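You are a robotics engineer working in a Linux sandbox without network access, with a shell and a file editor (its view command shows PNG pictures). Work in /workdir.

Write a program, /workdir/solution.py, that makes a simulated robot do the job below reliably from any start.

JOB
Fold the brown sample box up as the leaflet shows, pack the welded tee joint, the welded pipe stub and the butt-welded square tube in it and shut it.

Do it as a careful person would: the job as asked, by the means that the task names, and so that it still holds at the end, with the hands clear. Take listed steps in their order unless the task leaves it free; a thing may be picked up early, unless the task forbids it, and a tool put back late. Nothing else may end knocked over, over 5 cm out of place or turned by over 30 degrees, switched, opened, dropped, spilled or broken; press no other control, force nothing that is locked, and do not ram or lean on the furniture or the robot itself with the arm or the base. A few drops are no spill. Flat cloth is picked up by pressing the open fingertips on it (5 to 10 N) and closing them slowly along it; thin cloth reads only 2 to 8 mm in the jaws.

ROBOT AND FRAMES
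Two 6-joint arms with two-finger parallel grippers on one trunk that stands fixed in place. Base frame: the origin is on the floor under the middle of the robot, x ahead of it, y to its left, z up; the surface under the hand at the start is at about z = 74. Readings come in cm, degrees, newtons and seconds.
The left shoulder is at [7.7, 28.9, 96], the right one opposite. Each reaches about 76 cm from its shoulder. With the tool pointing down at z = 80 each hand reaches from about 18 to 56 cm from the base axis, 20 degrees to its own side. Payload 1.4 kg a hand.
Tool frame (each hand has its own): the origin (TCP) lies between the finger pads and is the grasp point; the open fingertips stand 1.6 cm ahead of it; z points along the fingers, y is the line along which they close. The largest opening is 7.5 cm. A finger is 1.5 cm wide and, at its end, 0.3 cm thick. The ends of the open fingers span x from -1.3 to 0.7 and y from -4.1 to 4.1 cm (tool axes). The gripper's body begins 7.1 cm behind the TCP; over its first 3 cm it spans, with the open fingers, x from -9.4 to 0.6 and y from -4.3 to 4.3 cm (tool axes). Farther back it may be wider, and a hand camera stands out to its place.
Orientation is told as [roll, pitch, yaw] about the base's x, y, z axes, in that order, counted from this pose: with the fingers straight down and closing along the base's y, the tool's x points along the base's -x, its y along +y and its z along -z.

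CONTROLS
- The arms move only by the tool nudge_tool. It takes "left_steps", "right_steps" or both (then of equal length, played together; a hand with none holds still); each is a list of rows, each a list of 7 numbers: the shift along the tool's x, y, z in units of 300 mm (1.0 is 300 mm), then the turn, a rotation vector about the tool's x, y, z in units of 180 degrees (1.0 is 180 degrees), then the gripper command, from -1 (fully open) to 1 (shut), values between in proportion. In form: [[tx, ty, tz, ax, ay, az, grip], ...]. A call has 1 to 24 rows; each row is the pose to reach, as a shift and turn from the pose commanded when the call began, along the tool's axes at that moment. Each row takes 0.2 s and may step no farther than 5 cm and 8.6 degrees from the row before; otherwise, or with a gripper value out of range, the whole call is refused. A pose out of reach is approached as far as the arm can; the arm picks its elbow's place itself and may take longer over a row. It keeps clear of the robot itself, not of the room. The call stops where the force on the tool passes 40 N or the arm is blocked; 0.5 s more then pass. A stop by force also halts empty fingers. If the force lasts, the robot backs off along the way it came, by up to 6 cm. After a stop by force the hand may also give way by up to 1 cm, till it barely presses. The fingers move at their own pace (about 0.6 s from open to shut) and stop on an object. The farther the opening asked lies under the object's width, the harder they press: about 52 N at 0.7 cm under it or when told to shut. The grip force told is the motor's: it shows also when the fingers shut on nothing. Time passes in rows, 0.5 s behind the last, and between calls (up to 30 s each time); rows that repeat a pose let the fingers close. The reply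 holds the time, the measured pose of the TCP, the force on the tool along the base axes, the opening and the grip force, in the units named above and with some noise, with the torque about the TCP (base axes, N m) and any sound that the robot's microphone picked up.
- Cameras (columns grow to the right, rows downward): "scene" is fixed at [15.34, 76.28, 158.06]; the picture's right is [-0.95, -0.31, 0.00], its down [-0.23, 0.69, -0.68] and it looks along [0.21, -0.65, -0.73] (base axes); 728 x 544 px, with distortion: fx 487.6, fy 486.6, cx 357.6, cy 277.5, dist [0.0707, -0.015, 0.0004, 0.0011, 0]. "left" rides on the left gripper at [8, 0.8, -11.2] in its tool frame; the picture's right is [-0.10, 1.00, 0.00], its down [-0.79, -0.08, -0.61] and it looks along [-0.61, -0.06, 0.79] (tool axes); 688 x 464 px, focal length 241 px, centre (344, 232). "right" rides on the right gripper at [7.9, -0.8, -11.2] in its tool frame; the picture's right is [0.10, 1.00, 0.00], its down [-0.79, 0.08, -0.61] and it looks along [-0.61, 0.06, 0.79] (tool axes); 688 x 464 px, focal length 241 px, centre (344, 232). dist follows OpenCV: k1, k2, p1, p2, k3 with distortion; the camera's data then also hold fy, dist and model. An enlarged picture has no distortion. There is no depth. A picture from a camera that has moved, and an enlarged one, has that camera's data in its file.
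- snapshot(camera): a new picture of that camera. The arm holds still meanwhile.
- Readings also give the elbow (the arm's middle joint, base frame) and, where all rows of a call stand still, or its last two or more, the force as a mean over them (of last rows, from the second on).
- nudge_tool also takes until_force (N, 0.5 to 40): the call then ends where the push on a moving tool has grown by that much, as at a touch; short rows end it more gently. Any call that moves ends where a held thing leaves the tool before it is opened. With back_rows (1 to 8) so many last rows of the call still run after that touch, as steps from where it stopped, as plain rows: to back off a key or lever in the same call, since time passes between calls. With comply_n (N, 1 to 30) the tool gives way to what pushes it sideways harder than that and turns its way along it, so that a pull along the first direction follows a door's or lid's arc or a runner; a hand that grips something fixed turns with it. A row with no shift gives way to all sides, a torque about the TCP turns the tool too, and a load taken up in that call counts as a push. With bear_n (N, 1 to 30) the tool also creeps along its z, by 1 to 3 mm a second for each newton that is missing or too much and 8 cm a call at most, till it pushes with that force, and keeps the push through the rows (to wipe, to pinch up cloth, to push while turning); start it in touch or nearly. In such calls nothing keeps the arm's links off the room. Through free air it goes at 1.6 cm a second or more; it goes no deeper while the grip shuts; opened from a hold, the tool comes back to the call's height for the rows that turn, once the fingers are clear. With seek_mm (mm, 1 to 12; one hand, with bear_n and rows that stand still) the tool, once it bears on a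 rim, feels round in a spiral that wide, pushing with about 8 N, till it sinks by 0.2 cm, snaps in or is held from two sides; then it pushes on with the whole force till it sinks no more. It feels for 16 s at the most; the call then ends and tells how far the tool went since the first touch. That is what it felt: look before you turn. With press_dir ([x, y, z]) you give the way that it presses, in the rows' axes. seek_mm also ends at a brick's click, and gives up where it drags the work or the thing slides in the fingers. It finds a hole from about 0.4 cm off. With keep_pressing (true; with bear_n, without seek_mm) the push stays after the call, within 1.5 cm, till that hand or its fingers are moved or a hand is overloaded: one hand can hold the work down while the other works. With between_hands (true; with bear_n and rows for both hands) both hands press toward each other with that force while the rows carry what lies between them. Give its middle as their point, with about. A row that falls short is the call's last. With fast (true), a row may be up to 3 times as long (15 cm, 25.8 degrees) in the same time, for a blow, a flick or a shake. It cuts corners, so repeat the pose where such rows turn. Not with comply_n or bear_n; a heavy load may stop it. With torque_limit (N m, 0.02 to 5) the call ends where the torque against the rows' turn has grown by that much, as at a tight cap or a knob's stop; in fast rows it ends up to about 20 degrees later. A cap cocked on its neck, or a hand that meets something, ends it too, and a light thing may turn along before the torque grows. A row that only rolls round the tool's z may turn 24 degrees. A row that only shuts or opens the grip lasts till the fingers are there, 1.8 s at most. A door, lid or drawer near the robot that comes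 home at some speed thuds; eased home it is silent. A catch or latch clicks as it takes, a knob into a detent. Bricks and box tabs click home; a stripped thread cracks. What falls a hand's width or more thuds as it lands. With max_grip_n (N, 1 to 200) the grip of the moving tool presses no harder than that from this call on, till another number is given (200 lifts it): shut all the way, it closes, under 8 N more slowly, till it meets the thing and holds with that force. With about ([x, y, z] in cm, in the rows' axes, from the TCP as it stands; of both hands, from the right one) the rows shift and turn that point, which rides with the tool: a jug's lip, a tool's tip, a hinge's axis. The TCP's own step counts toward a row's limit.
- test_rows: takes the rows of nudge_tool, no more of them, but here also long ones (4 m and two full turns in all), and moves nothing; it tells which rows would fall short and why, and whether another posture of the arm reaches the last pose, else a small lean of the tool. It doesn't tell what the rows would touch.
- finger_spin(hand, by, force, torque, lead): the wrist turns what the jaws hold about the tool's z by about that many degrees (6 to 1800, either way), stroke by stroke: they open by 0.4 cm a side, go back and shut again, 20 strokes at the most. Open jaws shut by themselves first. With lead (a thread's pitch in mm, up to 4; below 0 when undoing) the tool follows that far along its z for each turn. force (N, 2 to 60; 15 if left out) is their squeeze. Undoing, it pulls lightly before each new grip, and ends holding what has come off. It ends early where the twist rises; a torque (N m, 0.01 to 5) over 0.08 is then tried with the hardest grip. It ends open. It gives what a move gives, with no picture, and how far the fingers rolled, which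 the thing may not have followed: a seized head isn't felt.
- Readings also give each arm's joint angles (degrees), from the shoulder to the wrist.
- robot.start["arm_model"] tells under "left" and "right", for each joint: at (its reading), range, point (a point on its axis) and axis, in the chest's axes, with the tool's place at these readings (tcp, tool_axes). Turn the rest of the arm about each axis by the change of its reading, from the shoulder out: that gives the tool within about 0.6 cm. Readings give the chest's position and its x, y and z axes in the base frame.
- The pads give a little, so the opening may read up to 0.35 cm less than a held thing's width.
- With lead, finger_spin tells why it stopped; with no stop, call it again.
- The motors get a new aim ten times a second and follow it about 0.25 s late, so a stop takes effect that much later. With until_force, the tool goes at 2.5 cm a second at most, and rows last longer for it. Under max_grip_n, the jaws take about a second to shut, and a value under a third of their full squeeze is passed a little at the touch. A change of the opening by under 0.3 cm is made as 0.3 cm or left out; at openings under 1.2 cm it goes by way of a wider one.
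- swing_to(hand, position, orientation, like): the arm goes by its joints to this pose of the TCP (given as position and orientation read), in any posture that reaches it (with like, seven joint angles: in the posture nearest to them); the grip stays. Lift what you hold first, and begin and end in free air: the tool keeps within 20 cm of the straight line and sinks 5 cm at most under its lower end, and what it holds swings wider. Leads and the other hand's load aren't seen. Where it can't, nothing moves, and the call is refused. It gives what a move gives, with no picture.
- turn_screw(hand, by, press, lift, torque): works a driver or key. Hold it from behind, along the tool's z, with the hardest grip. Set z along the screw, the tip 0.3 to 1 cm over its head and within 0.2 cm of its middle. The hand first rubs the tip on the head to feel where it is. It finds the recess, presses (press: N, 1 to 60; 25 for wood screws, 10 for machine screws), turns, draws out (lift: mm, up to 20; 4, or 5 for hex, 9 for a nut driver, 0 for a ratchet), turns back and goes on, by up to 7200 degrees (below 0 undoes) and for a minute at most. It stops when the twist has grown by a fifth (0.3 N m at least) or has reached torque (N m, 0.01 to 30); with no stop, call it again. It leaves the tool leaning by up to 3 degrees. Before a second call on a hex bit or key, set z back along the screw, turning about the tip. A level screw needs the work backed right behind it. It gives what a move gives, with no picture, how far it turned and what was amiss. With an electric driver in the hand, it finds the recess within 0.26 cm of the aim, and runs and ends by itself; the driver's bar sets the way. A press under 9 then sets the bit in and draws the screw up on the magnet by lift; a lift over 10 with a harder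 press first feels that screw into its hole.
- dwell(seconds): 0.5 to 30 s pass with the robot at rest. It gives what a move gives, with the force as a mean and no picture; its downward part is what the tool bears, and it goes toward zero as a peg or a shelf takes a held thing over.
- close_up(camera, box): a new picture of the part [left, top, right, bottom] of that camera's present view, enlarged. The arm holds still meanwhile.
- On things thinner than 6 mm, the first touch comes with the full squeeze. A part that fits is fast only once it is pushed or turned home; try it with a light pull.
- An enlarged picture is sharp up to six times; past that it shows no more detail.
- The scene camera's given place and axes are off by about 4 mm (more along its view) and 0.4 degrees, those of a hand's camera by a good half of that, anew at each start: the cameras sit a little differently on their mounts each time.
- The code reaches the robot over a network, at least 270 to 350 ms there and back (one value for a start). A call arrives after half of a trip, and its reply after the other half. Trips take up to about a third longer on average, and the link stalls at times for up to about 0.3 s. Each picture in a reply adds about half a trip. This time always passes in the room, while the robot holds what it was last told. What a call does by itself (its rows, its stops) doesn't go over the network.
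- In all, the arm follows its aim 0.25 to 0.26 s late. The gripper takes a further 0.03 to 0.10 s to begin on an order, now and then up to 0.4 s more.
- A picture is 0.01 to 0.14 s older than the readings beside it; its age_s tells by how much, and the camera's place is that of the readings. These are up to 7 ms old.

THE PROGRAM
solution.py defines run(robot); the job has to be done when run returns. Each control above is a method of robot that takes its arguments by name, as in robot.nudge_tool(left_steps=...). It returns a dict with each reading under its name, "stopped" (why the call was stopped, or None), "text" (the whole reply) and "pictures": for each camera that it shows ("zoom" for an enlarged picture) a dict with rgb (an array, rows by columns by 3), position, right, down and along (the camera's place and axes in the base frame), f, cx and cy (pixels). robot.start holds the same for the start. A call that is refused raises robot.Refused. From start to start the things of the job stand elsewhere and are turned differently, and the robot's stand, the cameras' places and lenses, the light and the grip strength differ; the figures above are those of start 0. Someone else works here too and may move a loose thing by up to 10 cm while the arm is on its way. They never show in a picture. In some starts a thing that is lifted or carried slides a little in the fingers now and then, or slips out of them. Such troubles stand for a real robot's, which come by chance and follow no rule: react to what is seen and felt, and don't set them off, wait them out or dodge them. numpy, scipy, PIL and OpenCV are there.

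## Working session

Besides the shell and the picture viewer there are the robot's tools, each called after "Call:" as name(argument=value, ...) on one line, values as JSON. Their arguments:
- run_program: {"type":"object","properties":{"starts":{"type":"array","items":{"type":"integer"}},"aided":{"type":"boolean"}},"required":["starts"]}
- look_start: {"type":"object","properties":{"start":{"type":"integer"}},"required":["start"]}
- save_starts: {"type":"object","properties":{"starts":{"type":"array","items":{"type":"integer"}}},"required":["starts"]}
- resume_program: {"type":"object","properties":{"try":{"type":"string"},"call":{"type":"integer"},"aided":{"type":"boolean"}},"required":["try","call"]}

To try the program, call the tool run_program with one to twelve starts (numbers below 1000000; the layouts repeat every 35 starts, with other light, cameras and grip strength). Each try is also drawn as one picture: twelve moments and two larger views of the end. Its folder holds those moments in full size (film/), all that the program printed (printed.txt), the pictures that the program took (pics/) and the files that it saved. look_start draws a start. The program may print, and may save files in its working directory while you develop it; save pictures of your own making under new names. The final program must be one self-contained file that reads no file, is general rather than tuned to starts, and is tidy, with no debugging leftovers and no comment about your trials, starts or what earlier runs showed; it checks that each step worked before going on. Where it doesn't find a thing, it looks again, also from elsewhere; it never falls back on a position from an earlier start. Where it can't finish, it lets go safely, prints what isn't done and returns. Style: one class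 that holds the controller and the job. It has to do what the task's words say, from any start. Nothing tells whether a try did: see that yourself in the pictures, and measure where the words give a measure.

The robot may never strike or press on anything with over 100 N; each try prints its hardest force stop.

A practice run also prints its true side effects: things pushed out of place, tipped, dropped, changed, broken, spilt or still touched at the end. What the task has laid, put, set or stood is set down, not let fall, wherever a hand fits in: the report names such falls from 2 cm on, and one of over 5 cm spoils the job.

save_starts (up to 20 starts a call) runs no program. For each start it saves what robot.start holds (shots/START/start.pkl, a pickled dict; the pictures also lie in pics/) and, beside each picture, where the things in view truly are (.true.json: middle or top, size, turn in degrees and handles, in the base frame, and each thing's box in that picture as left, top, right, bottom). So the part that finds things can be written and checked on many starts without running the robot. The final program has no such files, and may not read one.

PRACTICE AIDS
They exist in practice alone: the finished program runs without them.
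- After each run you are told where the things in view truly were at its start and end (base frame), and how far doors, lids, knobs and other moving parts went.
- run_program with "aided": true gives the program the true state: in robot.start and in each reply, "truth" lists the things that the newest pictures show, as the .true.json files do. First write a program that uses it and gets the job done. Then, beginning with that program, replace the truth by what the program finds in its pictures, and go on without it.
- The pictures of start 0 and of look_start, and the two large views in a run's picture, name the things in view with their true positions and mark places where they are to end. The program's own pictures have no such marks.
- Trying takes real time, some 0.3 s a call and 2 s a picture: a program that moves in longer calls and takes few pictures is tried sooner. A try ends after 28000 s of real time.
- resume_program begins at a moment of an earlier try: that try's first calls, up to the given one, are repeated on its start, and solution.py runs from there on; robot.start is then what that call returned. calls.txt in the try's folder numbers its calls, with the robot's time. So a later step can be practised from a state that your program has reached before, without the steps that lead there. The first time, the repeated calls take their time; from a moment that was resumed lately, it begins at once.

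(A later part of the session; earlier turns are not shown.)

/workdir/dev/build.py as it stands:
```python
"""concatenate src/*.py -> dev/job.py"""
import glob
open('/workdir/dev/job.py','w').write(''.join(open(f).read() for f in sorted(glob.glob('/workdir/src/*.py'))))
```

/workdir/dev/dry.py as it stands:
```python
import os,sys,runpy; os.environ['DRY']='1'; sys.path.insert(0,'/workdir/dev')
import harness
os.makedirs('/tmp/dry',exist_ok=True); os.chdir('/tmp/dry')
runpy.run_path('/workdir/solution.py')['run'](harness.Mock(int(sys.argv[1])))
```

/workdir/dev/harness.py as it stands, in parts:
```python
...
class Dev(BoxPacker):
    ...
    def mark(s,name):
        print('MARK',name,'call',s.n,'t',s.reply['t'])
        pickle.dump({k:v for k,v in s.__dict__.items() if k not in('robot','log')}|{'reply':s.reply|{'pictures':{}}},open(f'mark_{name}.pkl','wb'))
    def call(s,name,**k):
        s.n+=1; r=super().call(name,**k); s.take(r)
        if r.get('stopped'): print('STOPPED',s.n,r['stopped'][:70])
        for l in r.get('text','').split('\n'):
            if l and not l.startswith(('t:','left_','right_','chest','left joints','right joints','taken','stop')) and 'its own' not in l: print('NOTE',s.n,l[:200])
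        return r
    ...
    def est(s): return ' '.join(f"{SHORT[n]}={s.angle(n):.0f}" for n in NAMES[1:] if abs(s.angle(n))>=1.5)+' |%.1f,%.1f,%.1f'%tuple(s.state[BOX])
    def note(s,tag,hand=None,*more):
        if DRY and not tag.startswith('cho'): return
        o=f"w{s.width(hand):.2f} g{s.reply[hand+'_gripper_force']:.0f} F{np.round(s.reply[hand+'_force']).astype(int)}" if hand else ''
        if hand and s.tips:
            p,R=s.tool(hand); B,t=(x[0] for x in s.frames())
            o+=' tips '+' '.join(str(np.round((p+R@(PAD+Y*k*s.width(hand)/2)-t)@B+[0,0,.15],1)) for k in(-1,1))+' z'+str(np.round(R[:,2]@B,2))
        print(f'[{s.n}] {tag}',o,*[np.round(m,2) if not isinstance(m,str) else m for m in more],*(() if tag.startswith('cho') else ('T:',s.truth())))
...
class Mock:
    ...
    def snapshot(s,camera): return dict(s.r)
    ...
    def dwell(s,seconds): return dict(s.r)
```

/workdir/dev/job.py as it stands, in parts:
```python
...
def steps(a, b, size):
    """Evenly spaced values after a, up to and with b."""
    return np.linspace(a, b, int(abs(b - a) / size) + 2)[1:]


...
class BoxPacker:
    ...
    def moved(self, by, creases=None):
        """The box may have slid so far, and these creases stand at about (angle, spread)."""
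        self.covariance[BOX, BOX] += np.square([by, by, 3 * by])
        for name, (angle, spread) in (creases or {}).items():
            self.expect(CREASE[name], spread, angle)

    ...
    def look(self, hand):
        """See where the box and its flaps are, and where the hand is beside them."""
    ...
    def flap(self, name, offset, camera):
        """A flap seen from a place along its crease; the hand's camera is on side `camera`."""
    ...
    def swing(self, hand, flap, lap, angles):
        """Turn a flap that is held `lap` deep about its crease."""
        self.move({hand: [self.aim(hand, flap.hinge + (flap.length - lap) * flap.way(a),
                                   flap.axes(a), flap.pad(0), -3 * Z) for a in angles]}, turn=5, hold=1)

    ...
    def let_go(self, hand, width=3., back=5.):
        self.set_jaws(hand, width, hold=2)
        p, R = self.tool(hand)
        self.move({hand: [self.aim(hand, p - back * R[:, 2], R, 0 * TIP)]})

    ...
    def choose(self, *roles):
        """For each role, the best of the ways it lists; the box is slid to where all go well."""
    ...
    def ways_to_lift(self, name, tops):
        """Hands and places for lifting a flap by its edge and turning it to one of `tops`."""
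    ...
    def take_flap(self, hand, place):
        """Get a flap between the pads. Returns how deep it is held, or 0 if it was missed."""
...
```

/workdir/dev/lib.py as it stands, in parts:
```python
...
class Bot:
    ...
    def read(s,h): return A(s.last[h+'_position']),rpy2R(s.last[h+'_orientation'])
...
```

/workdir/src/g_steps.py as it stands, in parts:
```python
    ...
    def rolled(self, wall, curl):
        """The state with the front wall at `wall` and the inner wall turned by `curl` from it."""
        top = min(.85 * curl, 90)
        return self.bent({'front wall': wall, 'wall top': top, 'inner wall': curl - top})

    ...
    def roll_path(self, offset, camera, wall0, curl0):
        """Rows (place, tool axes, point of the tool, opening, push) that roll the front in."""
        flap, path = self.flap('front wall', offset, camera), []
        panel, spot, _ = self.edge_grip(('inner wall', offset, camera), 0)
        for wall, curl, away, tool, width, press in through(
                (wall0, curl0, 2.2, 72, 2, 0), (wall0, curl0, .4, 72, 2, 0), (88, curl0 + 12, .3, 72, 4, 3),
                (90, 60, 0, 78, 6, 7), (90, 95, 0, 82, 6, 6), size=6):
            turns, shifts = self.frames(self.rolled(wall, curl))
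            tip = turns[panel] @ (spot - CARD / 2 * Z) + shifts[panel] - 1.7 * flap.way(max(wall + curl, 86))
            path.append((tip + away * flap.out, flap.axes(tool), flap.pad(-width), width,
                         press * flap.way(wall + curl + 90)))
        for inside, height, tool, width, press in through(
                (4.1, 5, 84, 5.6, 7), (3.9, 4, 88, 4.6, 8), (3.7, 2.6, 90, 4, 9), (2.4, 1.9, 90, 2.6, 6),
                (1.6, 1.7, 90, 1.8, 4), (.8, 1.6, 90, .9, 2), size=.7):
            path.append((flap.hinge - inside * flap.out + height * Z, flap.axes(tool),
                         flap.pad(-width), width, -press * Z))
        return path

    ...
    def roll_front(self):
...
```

Call:
resume_program(try="060_start27", call=190, aided=true)

```text
start 27: the program ran to its end; ended at 436 s after 14 calls; force stops 0; side effects: sample box is still touched; picture: runs/061_start27/film.png
truly, at the start (base frame, cm): brown sample box middle [42.6, 14.8, 74.1], turned 8.0 degrees; welded tee joint middle [27.0, -19.1, 75.3], turned 24.0 degrees; brown sample box inside top [42.5, 15.0, 74.3], turned 8.0 degrees; welded pipe stub middle [38.2, -19.8, 75.3], turned 172.0 degrees; butt-welded square tube middle [48.7, -13.4, 75.2], turned 116.0 degrees; brown sample box inner wall middle [44.8, -2.3, 74.1], turned to -0.0 degrees (shut 90.0, open 0.0); brown sample box left front ear middle [31.4, 2.0, 74.1], turned to -0.0 degrees (shut 90.0, open 0.0); brown sample box wall top middle [44.4, 0.7, 74.1], turned to -0.0 degrees (shut 90.0, open 0.0); brown sample box left side middle [29.9, 13.2, 74.1], turned to 0.0 degrees (shut 90.0, open 0.0); brown sample box front wall middle [44.1, 3.6, 74.1], turned to -0.0 degrees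 (shut 90.0, open 0.0); brown sample box left back ear middle [28.4, 24.3, 74.1], turned to 0.0 degrees (shut 90.0, open 0.0); brown sample box back wall middle [41.1, 26.1, 74.1], turned to -0.0 degrees (shut 90.0, open 0.0); brown sample box right front ear middle [56.7, 5.4, 74.1], turned to -0.0 degrees (shut 90.0, open 0.0); brown sample box left lid wing middle [27.9, 35.6, 74.1], turned to 0.0 degrees (shut 90.0, open 0.0); brown sample box right side middle [55.3, 16.5, 74.1], turned to 0.0 degrees (shut 90.0, open 0.0); brown sample box lid middle [39.6, 36.8, 74.1], turned to 0.0 degrees (shut 90.0, open 0.0)
truly, at the end (base frame, cm): brown sample box middle [33.6, 19.1, 74.1], turned -20.0 degrees; welded tee joint middle [27.0, -19.1, 75.3], turned 24.0 degrees; brown sample box inside top [33.7, 19.2, 74.3], turned -20.0 degrees; butt-welded square tube middle [48.7, -13.4, 75.2], turned 116.0 degrees; brown sample box inner wall middle [29.8, 8.8, 81.5], turned to 32.8 degrees (shut 90.0, open 0.0); brown sample box back wall middle [37.6, 29.7, 74.1], turned to 0.1 degrees (shut 90.0, open 0.0); brown sample box left back ear middle [29.6, 30.0, 77.1], turned to 80.6 degrees (shut 90.0, open 0.0); brown sample box left side middle [23.8, 22.7, 76.8], turned to 83.3 degrees (shut 90.0, open 0.0); brown sample box wall top middle [29.5, 7.9, 78.7], turned to 26.5 degrees (shut 90.0, open 0.0); brown sample box right back ear middle [43.8, 24.7, 77.1], turned to 80.7 degrees (shut 90.0, open 0.0); brown sample box right front ear middle [37.7, 8.3, 77.1], turned to 82.3 degrees (shut 90.0, open 0.0); brown sample box front wall middle [30.1, 9.4, 76.3], turned to 52.7 degrees (shut 90.0, open 0.0); brown sample box right side middle [43.5, 15.4, 76.8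], turned to 83.2 degrees (shut 90.0, open 0.0); brown sample box left front ear middle [23.5, 13.6, 77.1], turned to 82.3 degrees (shut 90.0, open 0.0); brown sample box lid middle [41.4, 39.8, 74.2], turned to -0.1 degrees (shut 90.0, open 0.0); brown sample box left lid wing middle [30.5, 44.2, 74.2], turned to 0.1 degrees (shut 90.0, open 0.0)
truly, parts that move: brown sample box inner wall turns from 90 (shut) to 0 (open) degrees: -0 at the start, -1 to 63.3 on the way, 32.8 at the end; brown sample box left front ear turns from 90 (shut) to 0 (open) degrees: -0 at the start, -0 to 110.7 on the way, 82.3 at the end; brown sample box wall top turns from 90 (shut) to 0 (open) degrees: -0 at the start, -0 to 53.2 on the way, 26.5 at the end; brown sample box left side turns from 90 (shut) to 0 (open) degrees: 0 at the start, 0 to 84.6 on the way, 83.3 at the end; brown sample box front wall turns from 90 (shut) to 0 (open) degrees: -0 at the start, -0.1 to 93.5 on the way, 52.7 at the end; brown sample box left back ear turns from 90 (shut) to 0 (open) degrees: 0 at the start, 0 to 81 on the way, 80.6 at the end; brown sample box back wall turns from 90 (shut) to 0 (open) degrees: -0 at the start, -0.3 to 0.1 on the way, 0.1 at the end; brown sample box right front ear turns from 90 (shut) to 0 (open) degrees: -0 at the start, -0 to 110.4 on the way, 82.3 at the end
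[192] roll w3.15 g0 F[-2 -5  0] tips [  2.5 -10.7   9.7] [  2.6 -13.7   8.6] z[ 0.    0.34 -0.94] T: FW=74 WT=10 IW=3 LS=79 LFE=86 LBE=81 RS=79 RFE=86 RBE=81 |33.6,19.0,-21
[193] roll w4.29 g0 F[-4 -8  0] tips [ 2.4 -7.   9.8] [  2.5 -11.    8.4] z[-0.01  0.32 -0.95] T: FW=91 WT=18 IW=7 LS=79 LFE=93 LBE=81 RS=79 RFE=93 RBE=81 |33.6,19.0,-21
[194] roll w5.40 g0 F[-2 -6  2] tips [ 2.4 -5.   8.7] [  2.4 -10.3   7.3] z[-0.    0.27 -0.96] T: FW=93 WT=35 IW=14 LS=79 LFE=108 LBE=81 RS=79 RFE=108 RBE=81 |33.6,19.0,-21
[195] roll w6.00 g0 F[-3 -6  5] tips [ 2.4 -4.2  7.3] [  2.5 -10.1   6.1] z[ 0.    0.21 -0.98] T: FW=94 WT=53 IW=16 LS=79 LFE=110 LBE=81 RS=80 RFE=109 RBE=81 |33.6,19.0,-21
[196] roll w6.02 g0 F[-1 -2  9] tips [ 2.6 -4.2  6.8] [  2.6 -10.2   5.9] z[ 0.01  0.16 -0.99] T: FW=93 WT=53 IW=25 LS=80 LFE=111 LBE=81 RS=81 RFE=110 RBE=81 |33.6,19.0,-21
[197] roll w4.92 g0 F[-4 -4 13] tips [ 2.6 -4.3  6.2] [ 2.6 -9.2  5.8] z[ 0.01  0.08 -1.  ] T: FW=93 WT=47 IW=40 LS=82 LFE=110 LBE=81 RS=82 RFE=110 RBE=81 |33.6,19.0,-21
[198] roll w4.26 g10 F[-3 -2 15] tips [ 2.6 -4.3  6. ] [ 2.7 -8.6  5.8] z[ 0.02  0.04 -1.  ] T: FW=92 WT=46 IW=46 LS=83 LFE=110 LBE=81 RS=83 RFE=110 RBE=81 |33.6,19.0,-21
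[199] roll w3.44 g13 F[-3 -3 17] tips [ 2.7 -5.1  5.8] [ 2.6 -8.6  5.7] z[ 0.02  0.03 -1.  ] T: FW=92 WT=37 IW=61 LS=83 LFE=108 LBE=81 RS=83 RFE=108 RBE=81 |33.6,19.0,-21
[200] roll w2.32 g12 F[-2 -2 18] tips [ 2.7 -6.2  6. ] [ 2.7 -8.5  5.9] z[ 0.03  0.03 -1.  ] T: FW=92 WT=36 IW=63 LS=84 LFE=108 LBE=81 RS=84 RFE=107 RBE=81 |33.6,19.0,-20
[201] roll w1.04 g6 F[-3 -1 16] tips [ 2.7 -7.2  6.2] [ 2.7 -8.2  6.1] z[ 0.04  0.03 -1.  ] T: FW=92 WT=48 IW=48 LS=85 LFE=106 LBE=81 RS=85 RFE=106 RBE=81 |33.6,19.0,-20
[202] squeezed w0.00 g36 F[-3 -3 15] tips [ 2.8 -7.7  6.3] [ 2.8 -7.7  6.3] z[ 0.04  0.03 -1.  ] T: FW=91 WT=50 IW=41 LS=84 LFE=102 LBE=81 RS=84 RFE=102 RBE=81 |33.6,19.1,-20
MARK sq call 202 t 431.7
[204] done  T: FW=53 WT=26 IW=33 LS=83 LFE=82 LBE=81 RS=83 RFE=82 RBE=81 |33.6,19.1,-20
```

```bash
cd /workdir
cat > solution.py <<'E'
import sys; sys.path.insert(0,'/workdir/dev')
from harness import *
def run(robot):
    b=Dev(robot,('048_start27','s1'))
    name='left side'
    for T in (30,60,120):
        way,=b.choose(lambda:b.ways_to_lift(name,(135,)))
        hand=way.hand; lap=b.take_flap(hand,way.place)
        b.swing(hand,b.flap(*way.place),lap,steps(87,way.top,8)); b.note('top',hand)
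        for _ in range(T//30): b.call('dwell',seconds=30)
        b.note('held',hand)
        b.swing(hand,b.flap(*way.place),lap,steps(way.top,90,8))
        b.let_go(hand,6,5); b.moved(1,{name:(85,20)}); b.look(hand); b.note('swung')
    for _ in range(3): b.call('dwell',seconds=30); b.snapshot('left'); b.note('wait')
E
python3 dev/dry.py 27 2>&1 | tail -12
```

```text
[43] choose  -10.75 8.06 [37.5 16.  35. ]
[53] choose  8.06 8.06 [37.5 16.  35. ]
[53] chose  left ('left side', 0, 1, 135) 8.06
[65] choose  8.06 8.06 [37.5 16.  35. ]
[65] chose  left ('left side', 0, 1, 135) 8.06
[78] choose  8.06 8.06 [37.5 16.  35. ]
[78] chose  left ('left side', 0, 1, 135) 8.06
```

Call:
resume_program(try="048_start27", call=43, aided=true)

```text
start 27: the program ran to its end; ended at 479 s after 56 calls; force stops 0; side effects: none; picture: runs/062_start27/film.png
truly, at the start (base frame, cm): brown sample box middle [42.6, 14.8, 74.1], turned 8.0 degrees; welded tee joint middle [27.0, -19.1, 75.3], turned 24.0 degrees; brown sample box inside top [42.5, 15.0, 74.3], turned 8.0 degrees; welded pipe stub middle [38.2, -19.8, 75.3], turned 172.0 degrees; butt-welded square tube middle [48.7, -13.4, 75.2], turned 116.0 degrees; brown sample box inner wall middle [44.8, -2.3, 74.1], turned to -0.0 degrees (shut 90.0, open 0.0); brown sample box left front ear middle [31.4, 2.0, 74.1], turned to -0.0 degrees (shut 90.0, open 0.0); brown sample box wall top middle [44.4, 0.7, 74.1], turned to -0.0 degrees (shut 90.0, open 0.0); brown sample box left side middle [29.9, 13.2, 74.1], turned to 0.0 degrees (shut 90.0, open 0.0); brown sample box front wall middle [44.1, 3.6, 74.1], turned to -0.0 degrees (shut 90.0, open 0.0); brown sample box left back ear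 middle [28.4, 24.3, 74.1], turned to 0.0 degrees (shut 90.0, open 0.0); brown sample box back wall middle [41.1, 26.1, 74.1], turned to -0.0 degrees (shut 90.0, open 0.0); brown sample box right front ear middle [56.7, 5.4, 74.1], turned to -0.0 degrees (shut 90.0, open 0.0); brown sample box left lid wing middle [27.9, 35.6, 74.1], turned to 0.0 degrees (shut 90.0, open 0.0); brown sample box right side middle [55.3, 16.5, 74.1], turned to 0.0 degrees (shut 90.0, open 0.0); brown sample box lid middle [39.6, 36.8, 74.1], turned to 0.0 degrees (shut 90.0, open 0.0)
truly, at the end (base frame, cm): brown sample box middle [39.0, 16.1, 74.1], turned 35.0 degrees; welded tee joint middle [27.0, -19.1, 75.3], turned 24.0 degrees; brown sample box inside top [38.9, 16.2, 74.3], turned 35.0 degrees; welded pipe stub middle [38.2, -19.8, 75.3], turned 172.0 degrees; butt-welded square tube middle [48.7, -13.4, 75.2], turned 116.0 degrees; brown sample box left side middle [30.4, 10.1, 76.8], turned to 82.9 degrees (shut 90.0, open 0.0); brown sample box left back ear middle [23.8, 19.2, 76.8], turned to -2.3 degrees (shut 90.0, open 0.0); brown sample box back wall middle [32.5, 25.4, 74.1], turned to 0.0 degrees (shut 90.0, open 0.0); brown sample box left front ear middle [36.8, 0.8, 76.8], turned to -2.3 degrees (shut 90.0, open 0.0); brown sample box left lid wing middle [16.4, 27.7, 74.2], turned to 0.0 degrees (shut 90.0, open 0.0); brown sample box front wall middle [45.5, 6.8, 74.2], turned to 0.1 degrees (shut 90.0, open 0.0); brown sample box lid middle [26.2, 34.2, 74.1], turned to -0.0 degrees (shut 90.0, open 0.0); brown sample box wall top middle [47.2, 4.4, 74.2], turned to -0.1 degrees (shut 90.0, open 0.0); brown sample box right side middle [49.5, 23.5, 74.2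], turned to 0.3 degrees (shut 90.0, open 0.0); brown sample box right back ear middle [43.0, 32.7, 74.2], turned to 0.2 degrees (shut 90.0, open 0.0); brown sample box inner wall middle [48.9, 2.0, 74.2], turned to -0.0 degrees (shut 90.0, open 0.0)
truly, parts that move: brown sample box inner wall turns from 90 (shut) to 0 (open) degrees: -0 at the start, -0 to -0 on the way, -0 at the end; brown sample box left front ear turns from 90 (shut) to 0 (open) degrees: -0 at the start, -2.3 to -0 on the way, -2.3 at the end; brown sample box wall top turns from 90 (shut) to 0 (open) degrees: -0 at the start, -0.1 to -0 on the way, -0.1 at the end; brown sample box left side turns from 90 (shut) to 0 (open) degrees: 0 at the start, 0 to 134.4 on the way, 82.9 at the end; brown sample box front wall turns from 90 (shut) to 0 (open) degrees: -0 at the start, -0 to 0.3 on the way, 0.1 at the end; brown sample box left back ear turns from 90 (shut) to 0 (open) degrees: 0 at the start, -2.3 to 0 on the way, -2.3 at the end; brown sample box back wall turns from 90 (shut) to 0 (open) degrees: -0 at the start, -0.2 to 0.3 on the way, 0 at the end; brown sample box right front ear turns from 90 (shut) to 0 (open) degrees: -0 at the start, -0 to 0.2 on the way, 0.2 at the end
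[43] choose  -10.75 8.06 [37.5 16.  35. ]
[48] pinched w0.21 g52 F[-1  0  0] T: LS=87 LFE=-2 LBE=-2 |43.6,15.1,8
[53] choose  6.82 6.82 [38.03 16.23 34.46]
[53] chose  left ('left side', 0, 1, 135) 6.82
[58] pinched w0.23 g52 F[ 0 -1  0] T: LS=86 LFE=-2 LBE=-2 |38.4,15.8,35
[59] top w0.21 g52 F[-2 -1  4] T: LS=134 LFE=-2 LBE=-2 |38.6,15.8,34
[60] held w0.21 g52 F[-1  1  4] T: LS=134 LFE=-2 LBE=-2 |38.6,15.8,34
[65] swung  T: LS=83 LFE=-2 LBE=-2 |38.6,15.9,34
[65] choose  6.42 6.42 [38.2  16.28 34.27]
[65] chose  left ('left side', 5, 1, 135) 6.42
[70] pinched w0.23 g52 F[-1  0  1] T: LS=86 LFE=-2 LBE=-2 |38.6,15.9,34
[71] top w0.21 g52 F[0 1 3] T: LS=134 LFE=-2 LBE=-2 |38.8,15.8,34
[73] held w0.21 g53 F[ 0 -1  4] T: LS=134 LFE=-2 LBE=-2 |38.8,15.8,34
[78] swung  T: LS=83 LFE=-2 LBE=-2 |38.8,16.0,35
[78] choose  7.08 7.08 [38.39 16.34 34.75]
[78] chose  left ('left side', 5, 1, 135) 7.08
[83] pinched w0.21 g52 F[0 0 0] T: LS=86 LFE=-2 LBE=-2 |38.8,16.0,35
[84] top w0.21 g52 F[-1  0  4] T: LS=134 LFE=-2 LBE=-2 |39.0,16.0,35
[88] held w0.21 g52 F[-1  0  4] T: LS=134 LFE=-2 LBE=-2 |39.0,16.0,35
[93] swung  T: LS=83 LFE=-2 LBE=-2 |39.0,16.1,35
[95] wait  T: LS=83 LFE=-2 LBE=-2 |39.0,16.1,35
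[97] wait  T: LS=83 LFE=-2 LBE=-2 |39.0,16.1,35
[99] wait  T: LS=83 LFE=-2 LBE=-2 |39.0,16.1,35
```

```bash
cd /workdir
python3 - <<'E'
s=open('src/g_steps.py').read()
s=s.replace("top = min(.85 * curl, 90)","top = .55 * curl")
s=s.replace("(88, curl0 + 12, .3, 72, 4, 3),\n                (90, 60, 0, 78, 6, 7), (90, 95, 0, 82, 6, 6), size=6):","(84, curl0 + 12, .3, 72, 5, 2),\n                (88, 92, 0, 82, 6, 4), size=6):")
s=s.replace("(4.1, 5, 84, 5.6, 7), (3.9, 4, 88, 4.6, 8), (3.7, 2.6, 90, 4, 9), (2.4, 1.9, 90, 2.6, 6),","(3.8, 5, 84, 5.4, 6), (3.8, 4, 88, 4.6, 8), (3.7, 2.6, 90, 4, 9), (2.4, 1.9, 90, 2.6, 6),")
open('src/g_steps.py','w').write(s)
E
cat > solution.py <<'E'
import sys; sys.path.insert(0,'/workdir/dev')
from harness import *
def run(robot):
    b=Dev(robot,('061_start27','sq')); b.tips=True
    b.let_go('right',3.5,6); b.moved(.5,{'front wall':(50,8),'wall top':(25,8),'inner wall':(30,15)}); b.look('right'); print(b.est()); b.mark('soft')
    b.roll_front()
E
python3 dev/dry.py 27 2>&1 | tail -12
```

```text
FW=50 WT=25 IW=30 LS=83 LFE=82 LBE=81 RS=82 RFE=81 RBE=81 |33.4,19.4,-20.6
MARK soft call 206 t 431.7
MARK sq call 218 t 431.7
```

Call:
resume_program(try="061_start27", call=202, aided=true)

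```text
start 27: the program ran to its end; ended at 467 s after 21 calls; force stops 0; side effects: sample box is still touched; sample box front is still touched; sample box inner is still touched; picture: runs/063_start27/film.png
truly, at the start (base frame, cm): brown sample box middle [42.6, 14.8, 74.1], turned 8.0 degrees; welded tee joint middle [27.0, -19.1, 75.3], turned 24.0 degrees; brown sample box inside top [42.5, 15.0, 74.3], turned 8.0 degrees; welded pipe stub middle [38.2, -19.8, 75.3], turned 172.0 degrees; butt-welded square tube middle [48.7, -13.4, 75.2], turned 116.0 degrees; brown sample box inner wall middle [44.8, -2.3, 74.1], turned to -0.0 degrees (shut 90.0, open 0.0); brown sample box left front ear middle [31.4, 2.0, 74.1], turned to -0.0 degrees (shut 90.0, open 0.0); brown sample box wall top middle [44.4, 0.7, 74.1], turned to -0.0 degrees (shut 90.0, open 0.0); brown sample box left side middle [29.9, 13.2, 74.1], turned to 0.0 degrees (shut 90.0, open 0.0); brown sample box front wall middle [44.1, 3.6, 74.1], turned to -0.0 degrees (shut 90.0, open 0.0); brown sample box left back ear middle [28.4, 24.3, 74.1], turned to 0.0 degrees (shut 90.0, open 0.0); brown sample box back wall middle [41.1, 26.1, 74.1], turned to -0.0 degrees (shut 90.0, open 0.0); brown sample box right front ear middle [56.7, 5.4, 74.1], turned to -0.0 degrees (shut 90.0, open 0.0); brown sample box left lid wing middle [27.9, 35.6, 74.1], turned to 0.0 degrees (shut 90.0, open 0.0); brown sample box right side middle [55.3, 16.5, 74.1], turned to 0.0 degrees (shut 90.0, open 0.0); brown sample box lid middle [39.6, 36.8, 74.1], turned to 0.0 degrees (shut 90.0, open 0.0)
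truly, at the end (base frame, cm): brown sample box middle [32.5, 17.0, 75.4], turned -20.0 degrees; welded tee joint middle [27.0, -19.1, 75.3], turned 24.0 degrees; brown sample box inside top [32.6, 17.2, 75.5], turned -20.0 degrees; butt-welded square tube middle [48.7, -13.4, 75.2], turned 116.0 degrees; brown sample box inner wall middle [30.4, 11.2, 80.3], turned to 98.1 degrees (shut 90.0, open 0.0); brown sample box wall top middle [29.7, 9.4, 82.0], turned to 36.6 degrees (shut 90.0, open 0.0); brown sample box front wall middle [29.6, 9.1, 79.1], turned to 85.5 degrees (shut 90.0, open 0.0); brown sample box right front ear middle [36.6, 7.0, 79.2], turned to 89.2 degrees (shut 90.0, open 0.0); brown sample box back wall middle [36.4, 27.6, 74.2], turned to 5.5 degrees (shut 90.0, open 0.0); brown sample box left back ear middle [28.7, 28.1, 77.0], turned to 80.1 degrees (shut 90.0, open 0.0); brown sample box right back ear middle [42.7, 23.2, 77.0], turned to 74.8 degrees (shut 90.0, open 0.0); brown sample box left front ear middle [22.9, 12.1, 79.2], turned to 89.2 degrees (shut 90.0, open 0.0); brown sample box left side middle [23.0, 20.9, 78.0], turned to 87.7 degrees (shut 90.0, open 0.0); brown sample box right side middle [42.3, 13.8, 78.0], turned to 87.7 degrees (shut 90.0, open 0.0); brown sample box lid middle [40.1, 37.7, 74.1], turned to 1.6 degrees (shut 90.0, open 0.0); brown sample box left lid wing middle [29.2, 42.1, 74.2], turned to 0.1 degrees (shut 90.0, open 0.0)
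truly, parts that move: brown sample box inner wall turns from 90 (shut) to 0 (open) degrees: -0 at the start, -0 to 122.8 on the way, 98.1 at the end; brown sample box left front ear turns from 90 (shut) to 0 (open) degrees: -0 at the start, -0 to 110.7 on the way, 89.2 at the end; brown sample box wall top turns from 90 (shut) to 0 (open) degrees: -0 at the start, -0 to 57.3 on the way, 36.6 at the end; brown sample box left side turns from 90 (shut) to 0 (open) degrees: 0 at the start, 0 to 87.7 on the way, 87.7 at the end; brown sample box front wall turns from 90 (shut) to 0 (open) degrees: -0 at the start, -0 to 93.5 on the way, 85.5 at the end; brown sample box left back ear turns from 90 (shut) to 0 (open) degrees: 0 at the start, 0 to 80.6 on the way, 80.1 at the end; brown sample box back wall turns from 90 (shut) to 0 (open) degrees: -0 at the start, -0.1 to 5.6 on the way, 5.5 at the end; brown sample box right front ear turns from 90 (shut) to 0 (open) degrees: -0 at the start, -0 to 110.4 on the way, 89.2 at the end
FW=54 WT=25 IW=32 LS=83 LFE=82 LBE=81 RS=82 RFE=81 RBE=81 |33.4,19.4,-20.5
MARK soft call 206 t 435.4
[208] roll w3.50 g0 F[-1 -3  0] tips [ 2.6 -8.4  8.6] [  2.6 -11.7   7.5] z[-0.    0.32 -0.95] T: FW=67 WT=29 IW=36 LS=82 LFE=85 LBE=81 RS=82 RFE=85 RBE=81 |33.6,19.1,-20
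[209] roll w5.00 g0 F[-1 -3  2] tips [ 2.5 -6.3  7.8] [  2.5 -11.    6.2] z[-0.    0.31 -0.95] T: FW=76 WT=36 IW=43 LS=82 LFE=87 LBE=81 RS=82 RFE=87 RBE=81 |33.6,19.1,-20
[210] roll w5.79 g0 F[3 6 2] tips [ 2.6 -5.3  6.4] [  2.6 -11.    5.4] z[-0.    0.18 -0.98] T: FW=80 WT=44 IW=54 LS=82 LFE=88 LBE=81 RS=82 RFE=88 RBE=81 |33.6,19.1,-20
[211] roll w5.24 g0 F[-1 -2  6] tips [ 2.6 -4.4  5.2] [ 2.6 -9.6  4.7] z[-0.    0.09 -1.  ] T: FW=91 WT=43 IW=60 LS=84 LFE=102 LBE=81 RS=84 RFE=102 RBE=81 |33.6,19.1,-20
[212] roll w4.65 g0 F[1 1 6] tips [ 2.5 -4.5  4.9] [ 2.5 -9.2  4.6] z[ 0.    0.06 -1.  ] T: FW=91 WT=42 IW=66 LS=85 LFE=101 LBE=81 RS=85 RFE=101 RBE=81 |33.6,19.1,-20
[213] roll w4.39 g2 F[2 1 1] tips [ 2.1 -5.   1.1] [ 2.1 -9.4  1.1] z[-0.02 -0.   -1.  ] T: FW=88 WT=48 IW=92 LS=86 LFE=89 LBE=81 RS=86 RFE=89 RBE=81 |33.6,19.1,-20
STOPPED 214 stopped in row 3 (right hand): the held thing left the tool; the comma
[215] roll w3.21 g6 F[2 2 3] tips [ 1.9 -6.6  0.5] [ 1.9 -9.8  0.6] z[-0.02 -0.04 -1.  ] T: FW=89 WT=43 IW=108 LS=86 LFE=90 LBE=80 RS=86 RFE=90 RBE=81 |33.2,18.4,-20
[216] roll w2.70 g7 F[1 3 2] tips [ 2.  -7.1  0.5] [ 2.  -9.8  0.6] z[-0.02 -0.04 -1.  ] T: FW=90 WT=44 IW=114 LS=87 LFE=90 LBE=80 RS=87 RFE=90 RBE=80 |33.2,18.4,-21
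STOPPED 217 stopped in row 3 (right hand): the held thing left the tool; the comma
[218] roll w1.73 g3 F[ 3  8 -1] tips [ 2.  -7.7  0.6] [ 2.  -9.4  0.6] z[-0.02 -0.02 -1.  ] T: FW=90 WT=48 IW=122 LS=88 LFE=90 LBE=80 RS=88 RFE=90 RBE=80 |33.2,18.6,-20
STOPPED 219 stopped in row 3 (right hand): the held thing left the tool; the comma
[220] roll w0.84 g52 F[-1 -1  0] tips [ 2.1 -8.5  0.7] [ 2.1 -9.3  0.7] z[-0.02 -0.03 -1.  ] T: FW=90 WT=57 IW=122 LS=88 LFE=90 LBE=80 RS=88 RFE=90 RBE=80 |33.3,18.6,-20
[221] squeezed w0.84 g51 F[0 1 0] tips [ 2.1 -8.5  0.6] [ 2.1 -9.3  0.6] z[-0.02 -0.02 -1.  ] T: FW=90 WT=57 IW=122 LS=88 LFE=90 LBE=80 RS=88 RFE=90 RBE=80 |33.3,18.6,-20
MARK sq call 221 t 463.3
[223] done  T: FW=86 WT=37 IW=98 BW=6 L=2 LS=88 LFE=89 LBE=80 RS=88 RFE=89 RBE=75 |32.5,17.0,-20 tilt 7 z75.4
```

```bash
cd /workdir && ls -la . src dev && wc -l src/*.py
```

```text
.:
total 48
drwxr-xr-x  8 agent agent 4096 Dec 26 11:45 .
drwxr-xr-x 22 root  root  4096 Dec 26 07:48 ..
drwxr-xr-x  3 agent agent 4096 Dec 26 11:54 dev
drwxr-xr-x  2 agent agent 4096 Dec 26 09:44 pics
drwxr-xr-x 63 agent agent 4096 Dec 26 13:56 runs
drwxr-xr-x 37 agent agent 4096 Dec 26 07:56 shots
-rw-r--r--  1 agent agent  305 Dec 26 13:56 solution.py
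drwxr-xr-x  2 agent agent 4096 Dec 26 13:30 src
drwxr-xr-x  3 agent agent 4096 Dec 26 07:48 start0
-rw-r--r--  1 agent agent  616 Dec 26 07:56 summ.py

dev:
total 156
drwxr-xr-x 3 agent agent  4096 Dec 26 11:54 .
drwxr-xr-x 8 agent agent  4096 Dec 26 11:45 ..
drwxr-xr-x 2 agent agent  4096 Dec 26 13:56 __pycache__
-rw-r--r-- 1 agent agent   164 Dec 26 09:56 build.py
-rw-r--r-- 1 agent agent   721 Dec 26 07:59 cam.py
-rw-r--r-- 1 agent agent   231 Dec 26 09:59 dry.py
-rw-r--r-- 1 agent agent  1450 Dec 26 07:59 geom.py
-rw-r--r-- 1 agent agent   533 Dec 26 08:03 gview.py
-rw-r--r-- 1 agent agent  6815 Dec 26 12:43 harness.py
-rw-r--r-- 1 agent agent 66800 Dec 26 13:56 job.py
-rw-r--r-- 1 agent agent  1207 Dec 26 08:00 kin.py
-rw-r--r-- 1 agent agent 10865 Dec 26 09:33 lib.py
-rw-r--r-- 1 agent agent   768 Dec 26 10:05 ov.py
-rw-r--r-- 1 agent agent  2548 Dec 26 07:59 poses.pkl
-rw-r--r-- 1 agent agent  5351 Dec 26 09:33 prim.py
-rw-r--r-- 1 agent agent  8635 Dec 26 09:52 see.py
-rw-r--r-- 1 agent agent   673 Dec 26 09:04 top.py

src:
total 88
drwxr-xr-x 2 agent agent  4096 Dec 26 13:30 .
drwxr-xr-x 8 agent agent  4096 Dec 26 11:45 ..
-rw-r--r-- 1 agent agent  6332 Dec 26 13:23 a_head.py
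-rw-r--r-- 1 agent agent 10836 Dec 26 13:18 b_arm.py
-rw-r--r-- 1 agent agent 17401 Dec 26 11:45 c_see.py
-rw-r--r-- 1 agent agent  7233 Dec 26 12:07 d_find.py
-rw-r--r-- 1 agent agent  9442 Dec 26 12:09 e_fold.py
-rw-r--r-- 1 agent agent  4588 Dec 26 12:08 f_plan.py
-rw-r--r-- 1 agent agent 10968 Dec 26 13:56 g_steps.py
  159 src/a_head.py
  209 src/b_arm.py
  313 src/c_see.py
  130 src/d_find.py
  175 src/e_fold.py
   86 src/f_plan.py
  196 src/g_steps.py
 1268 total
```

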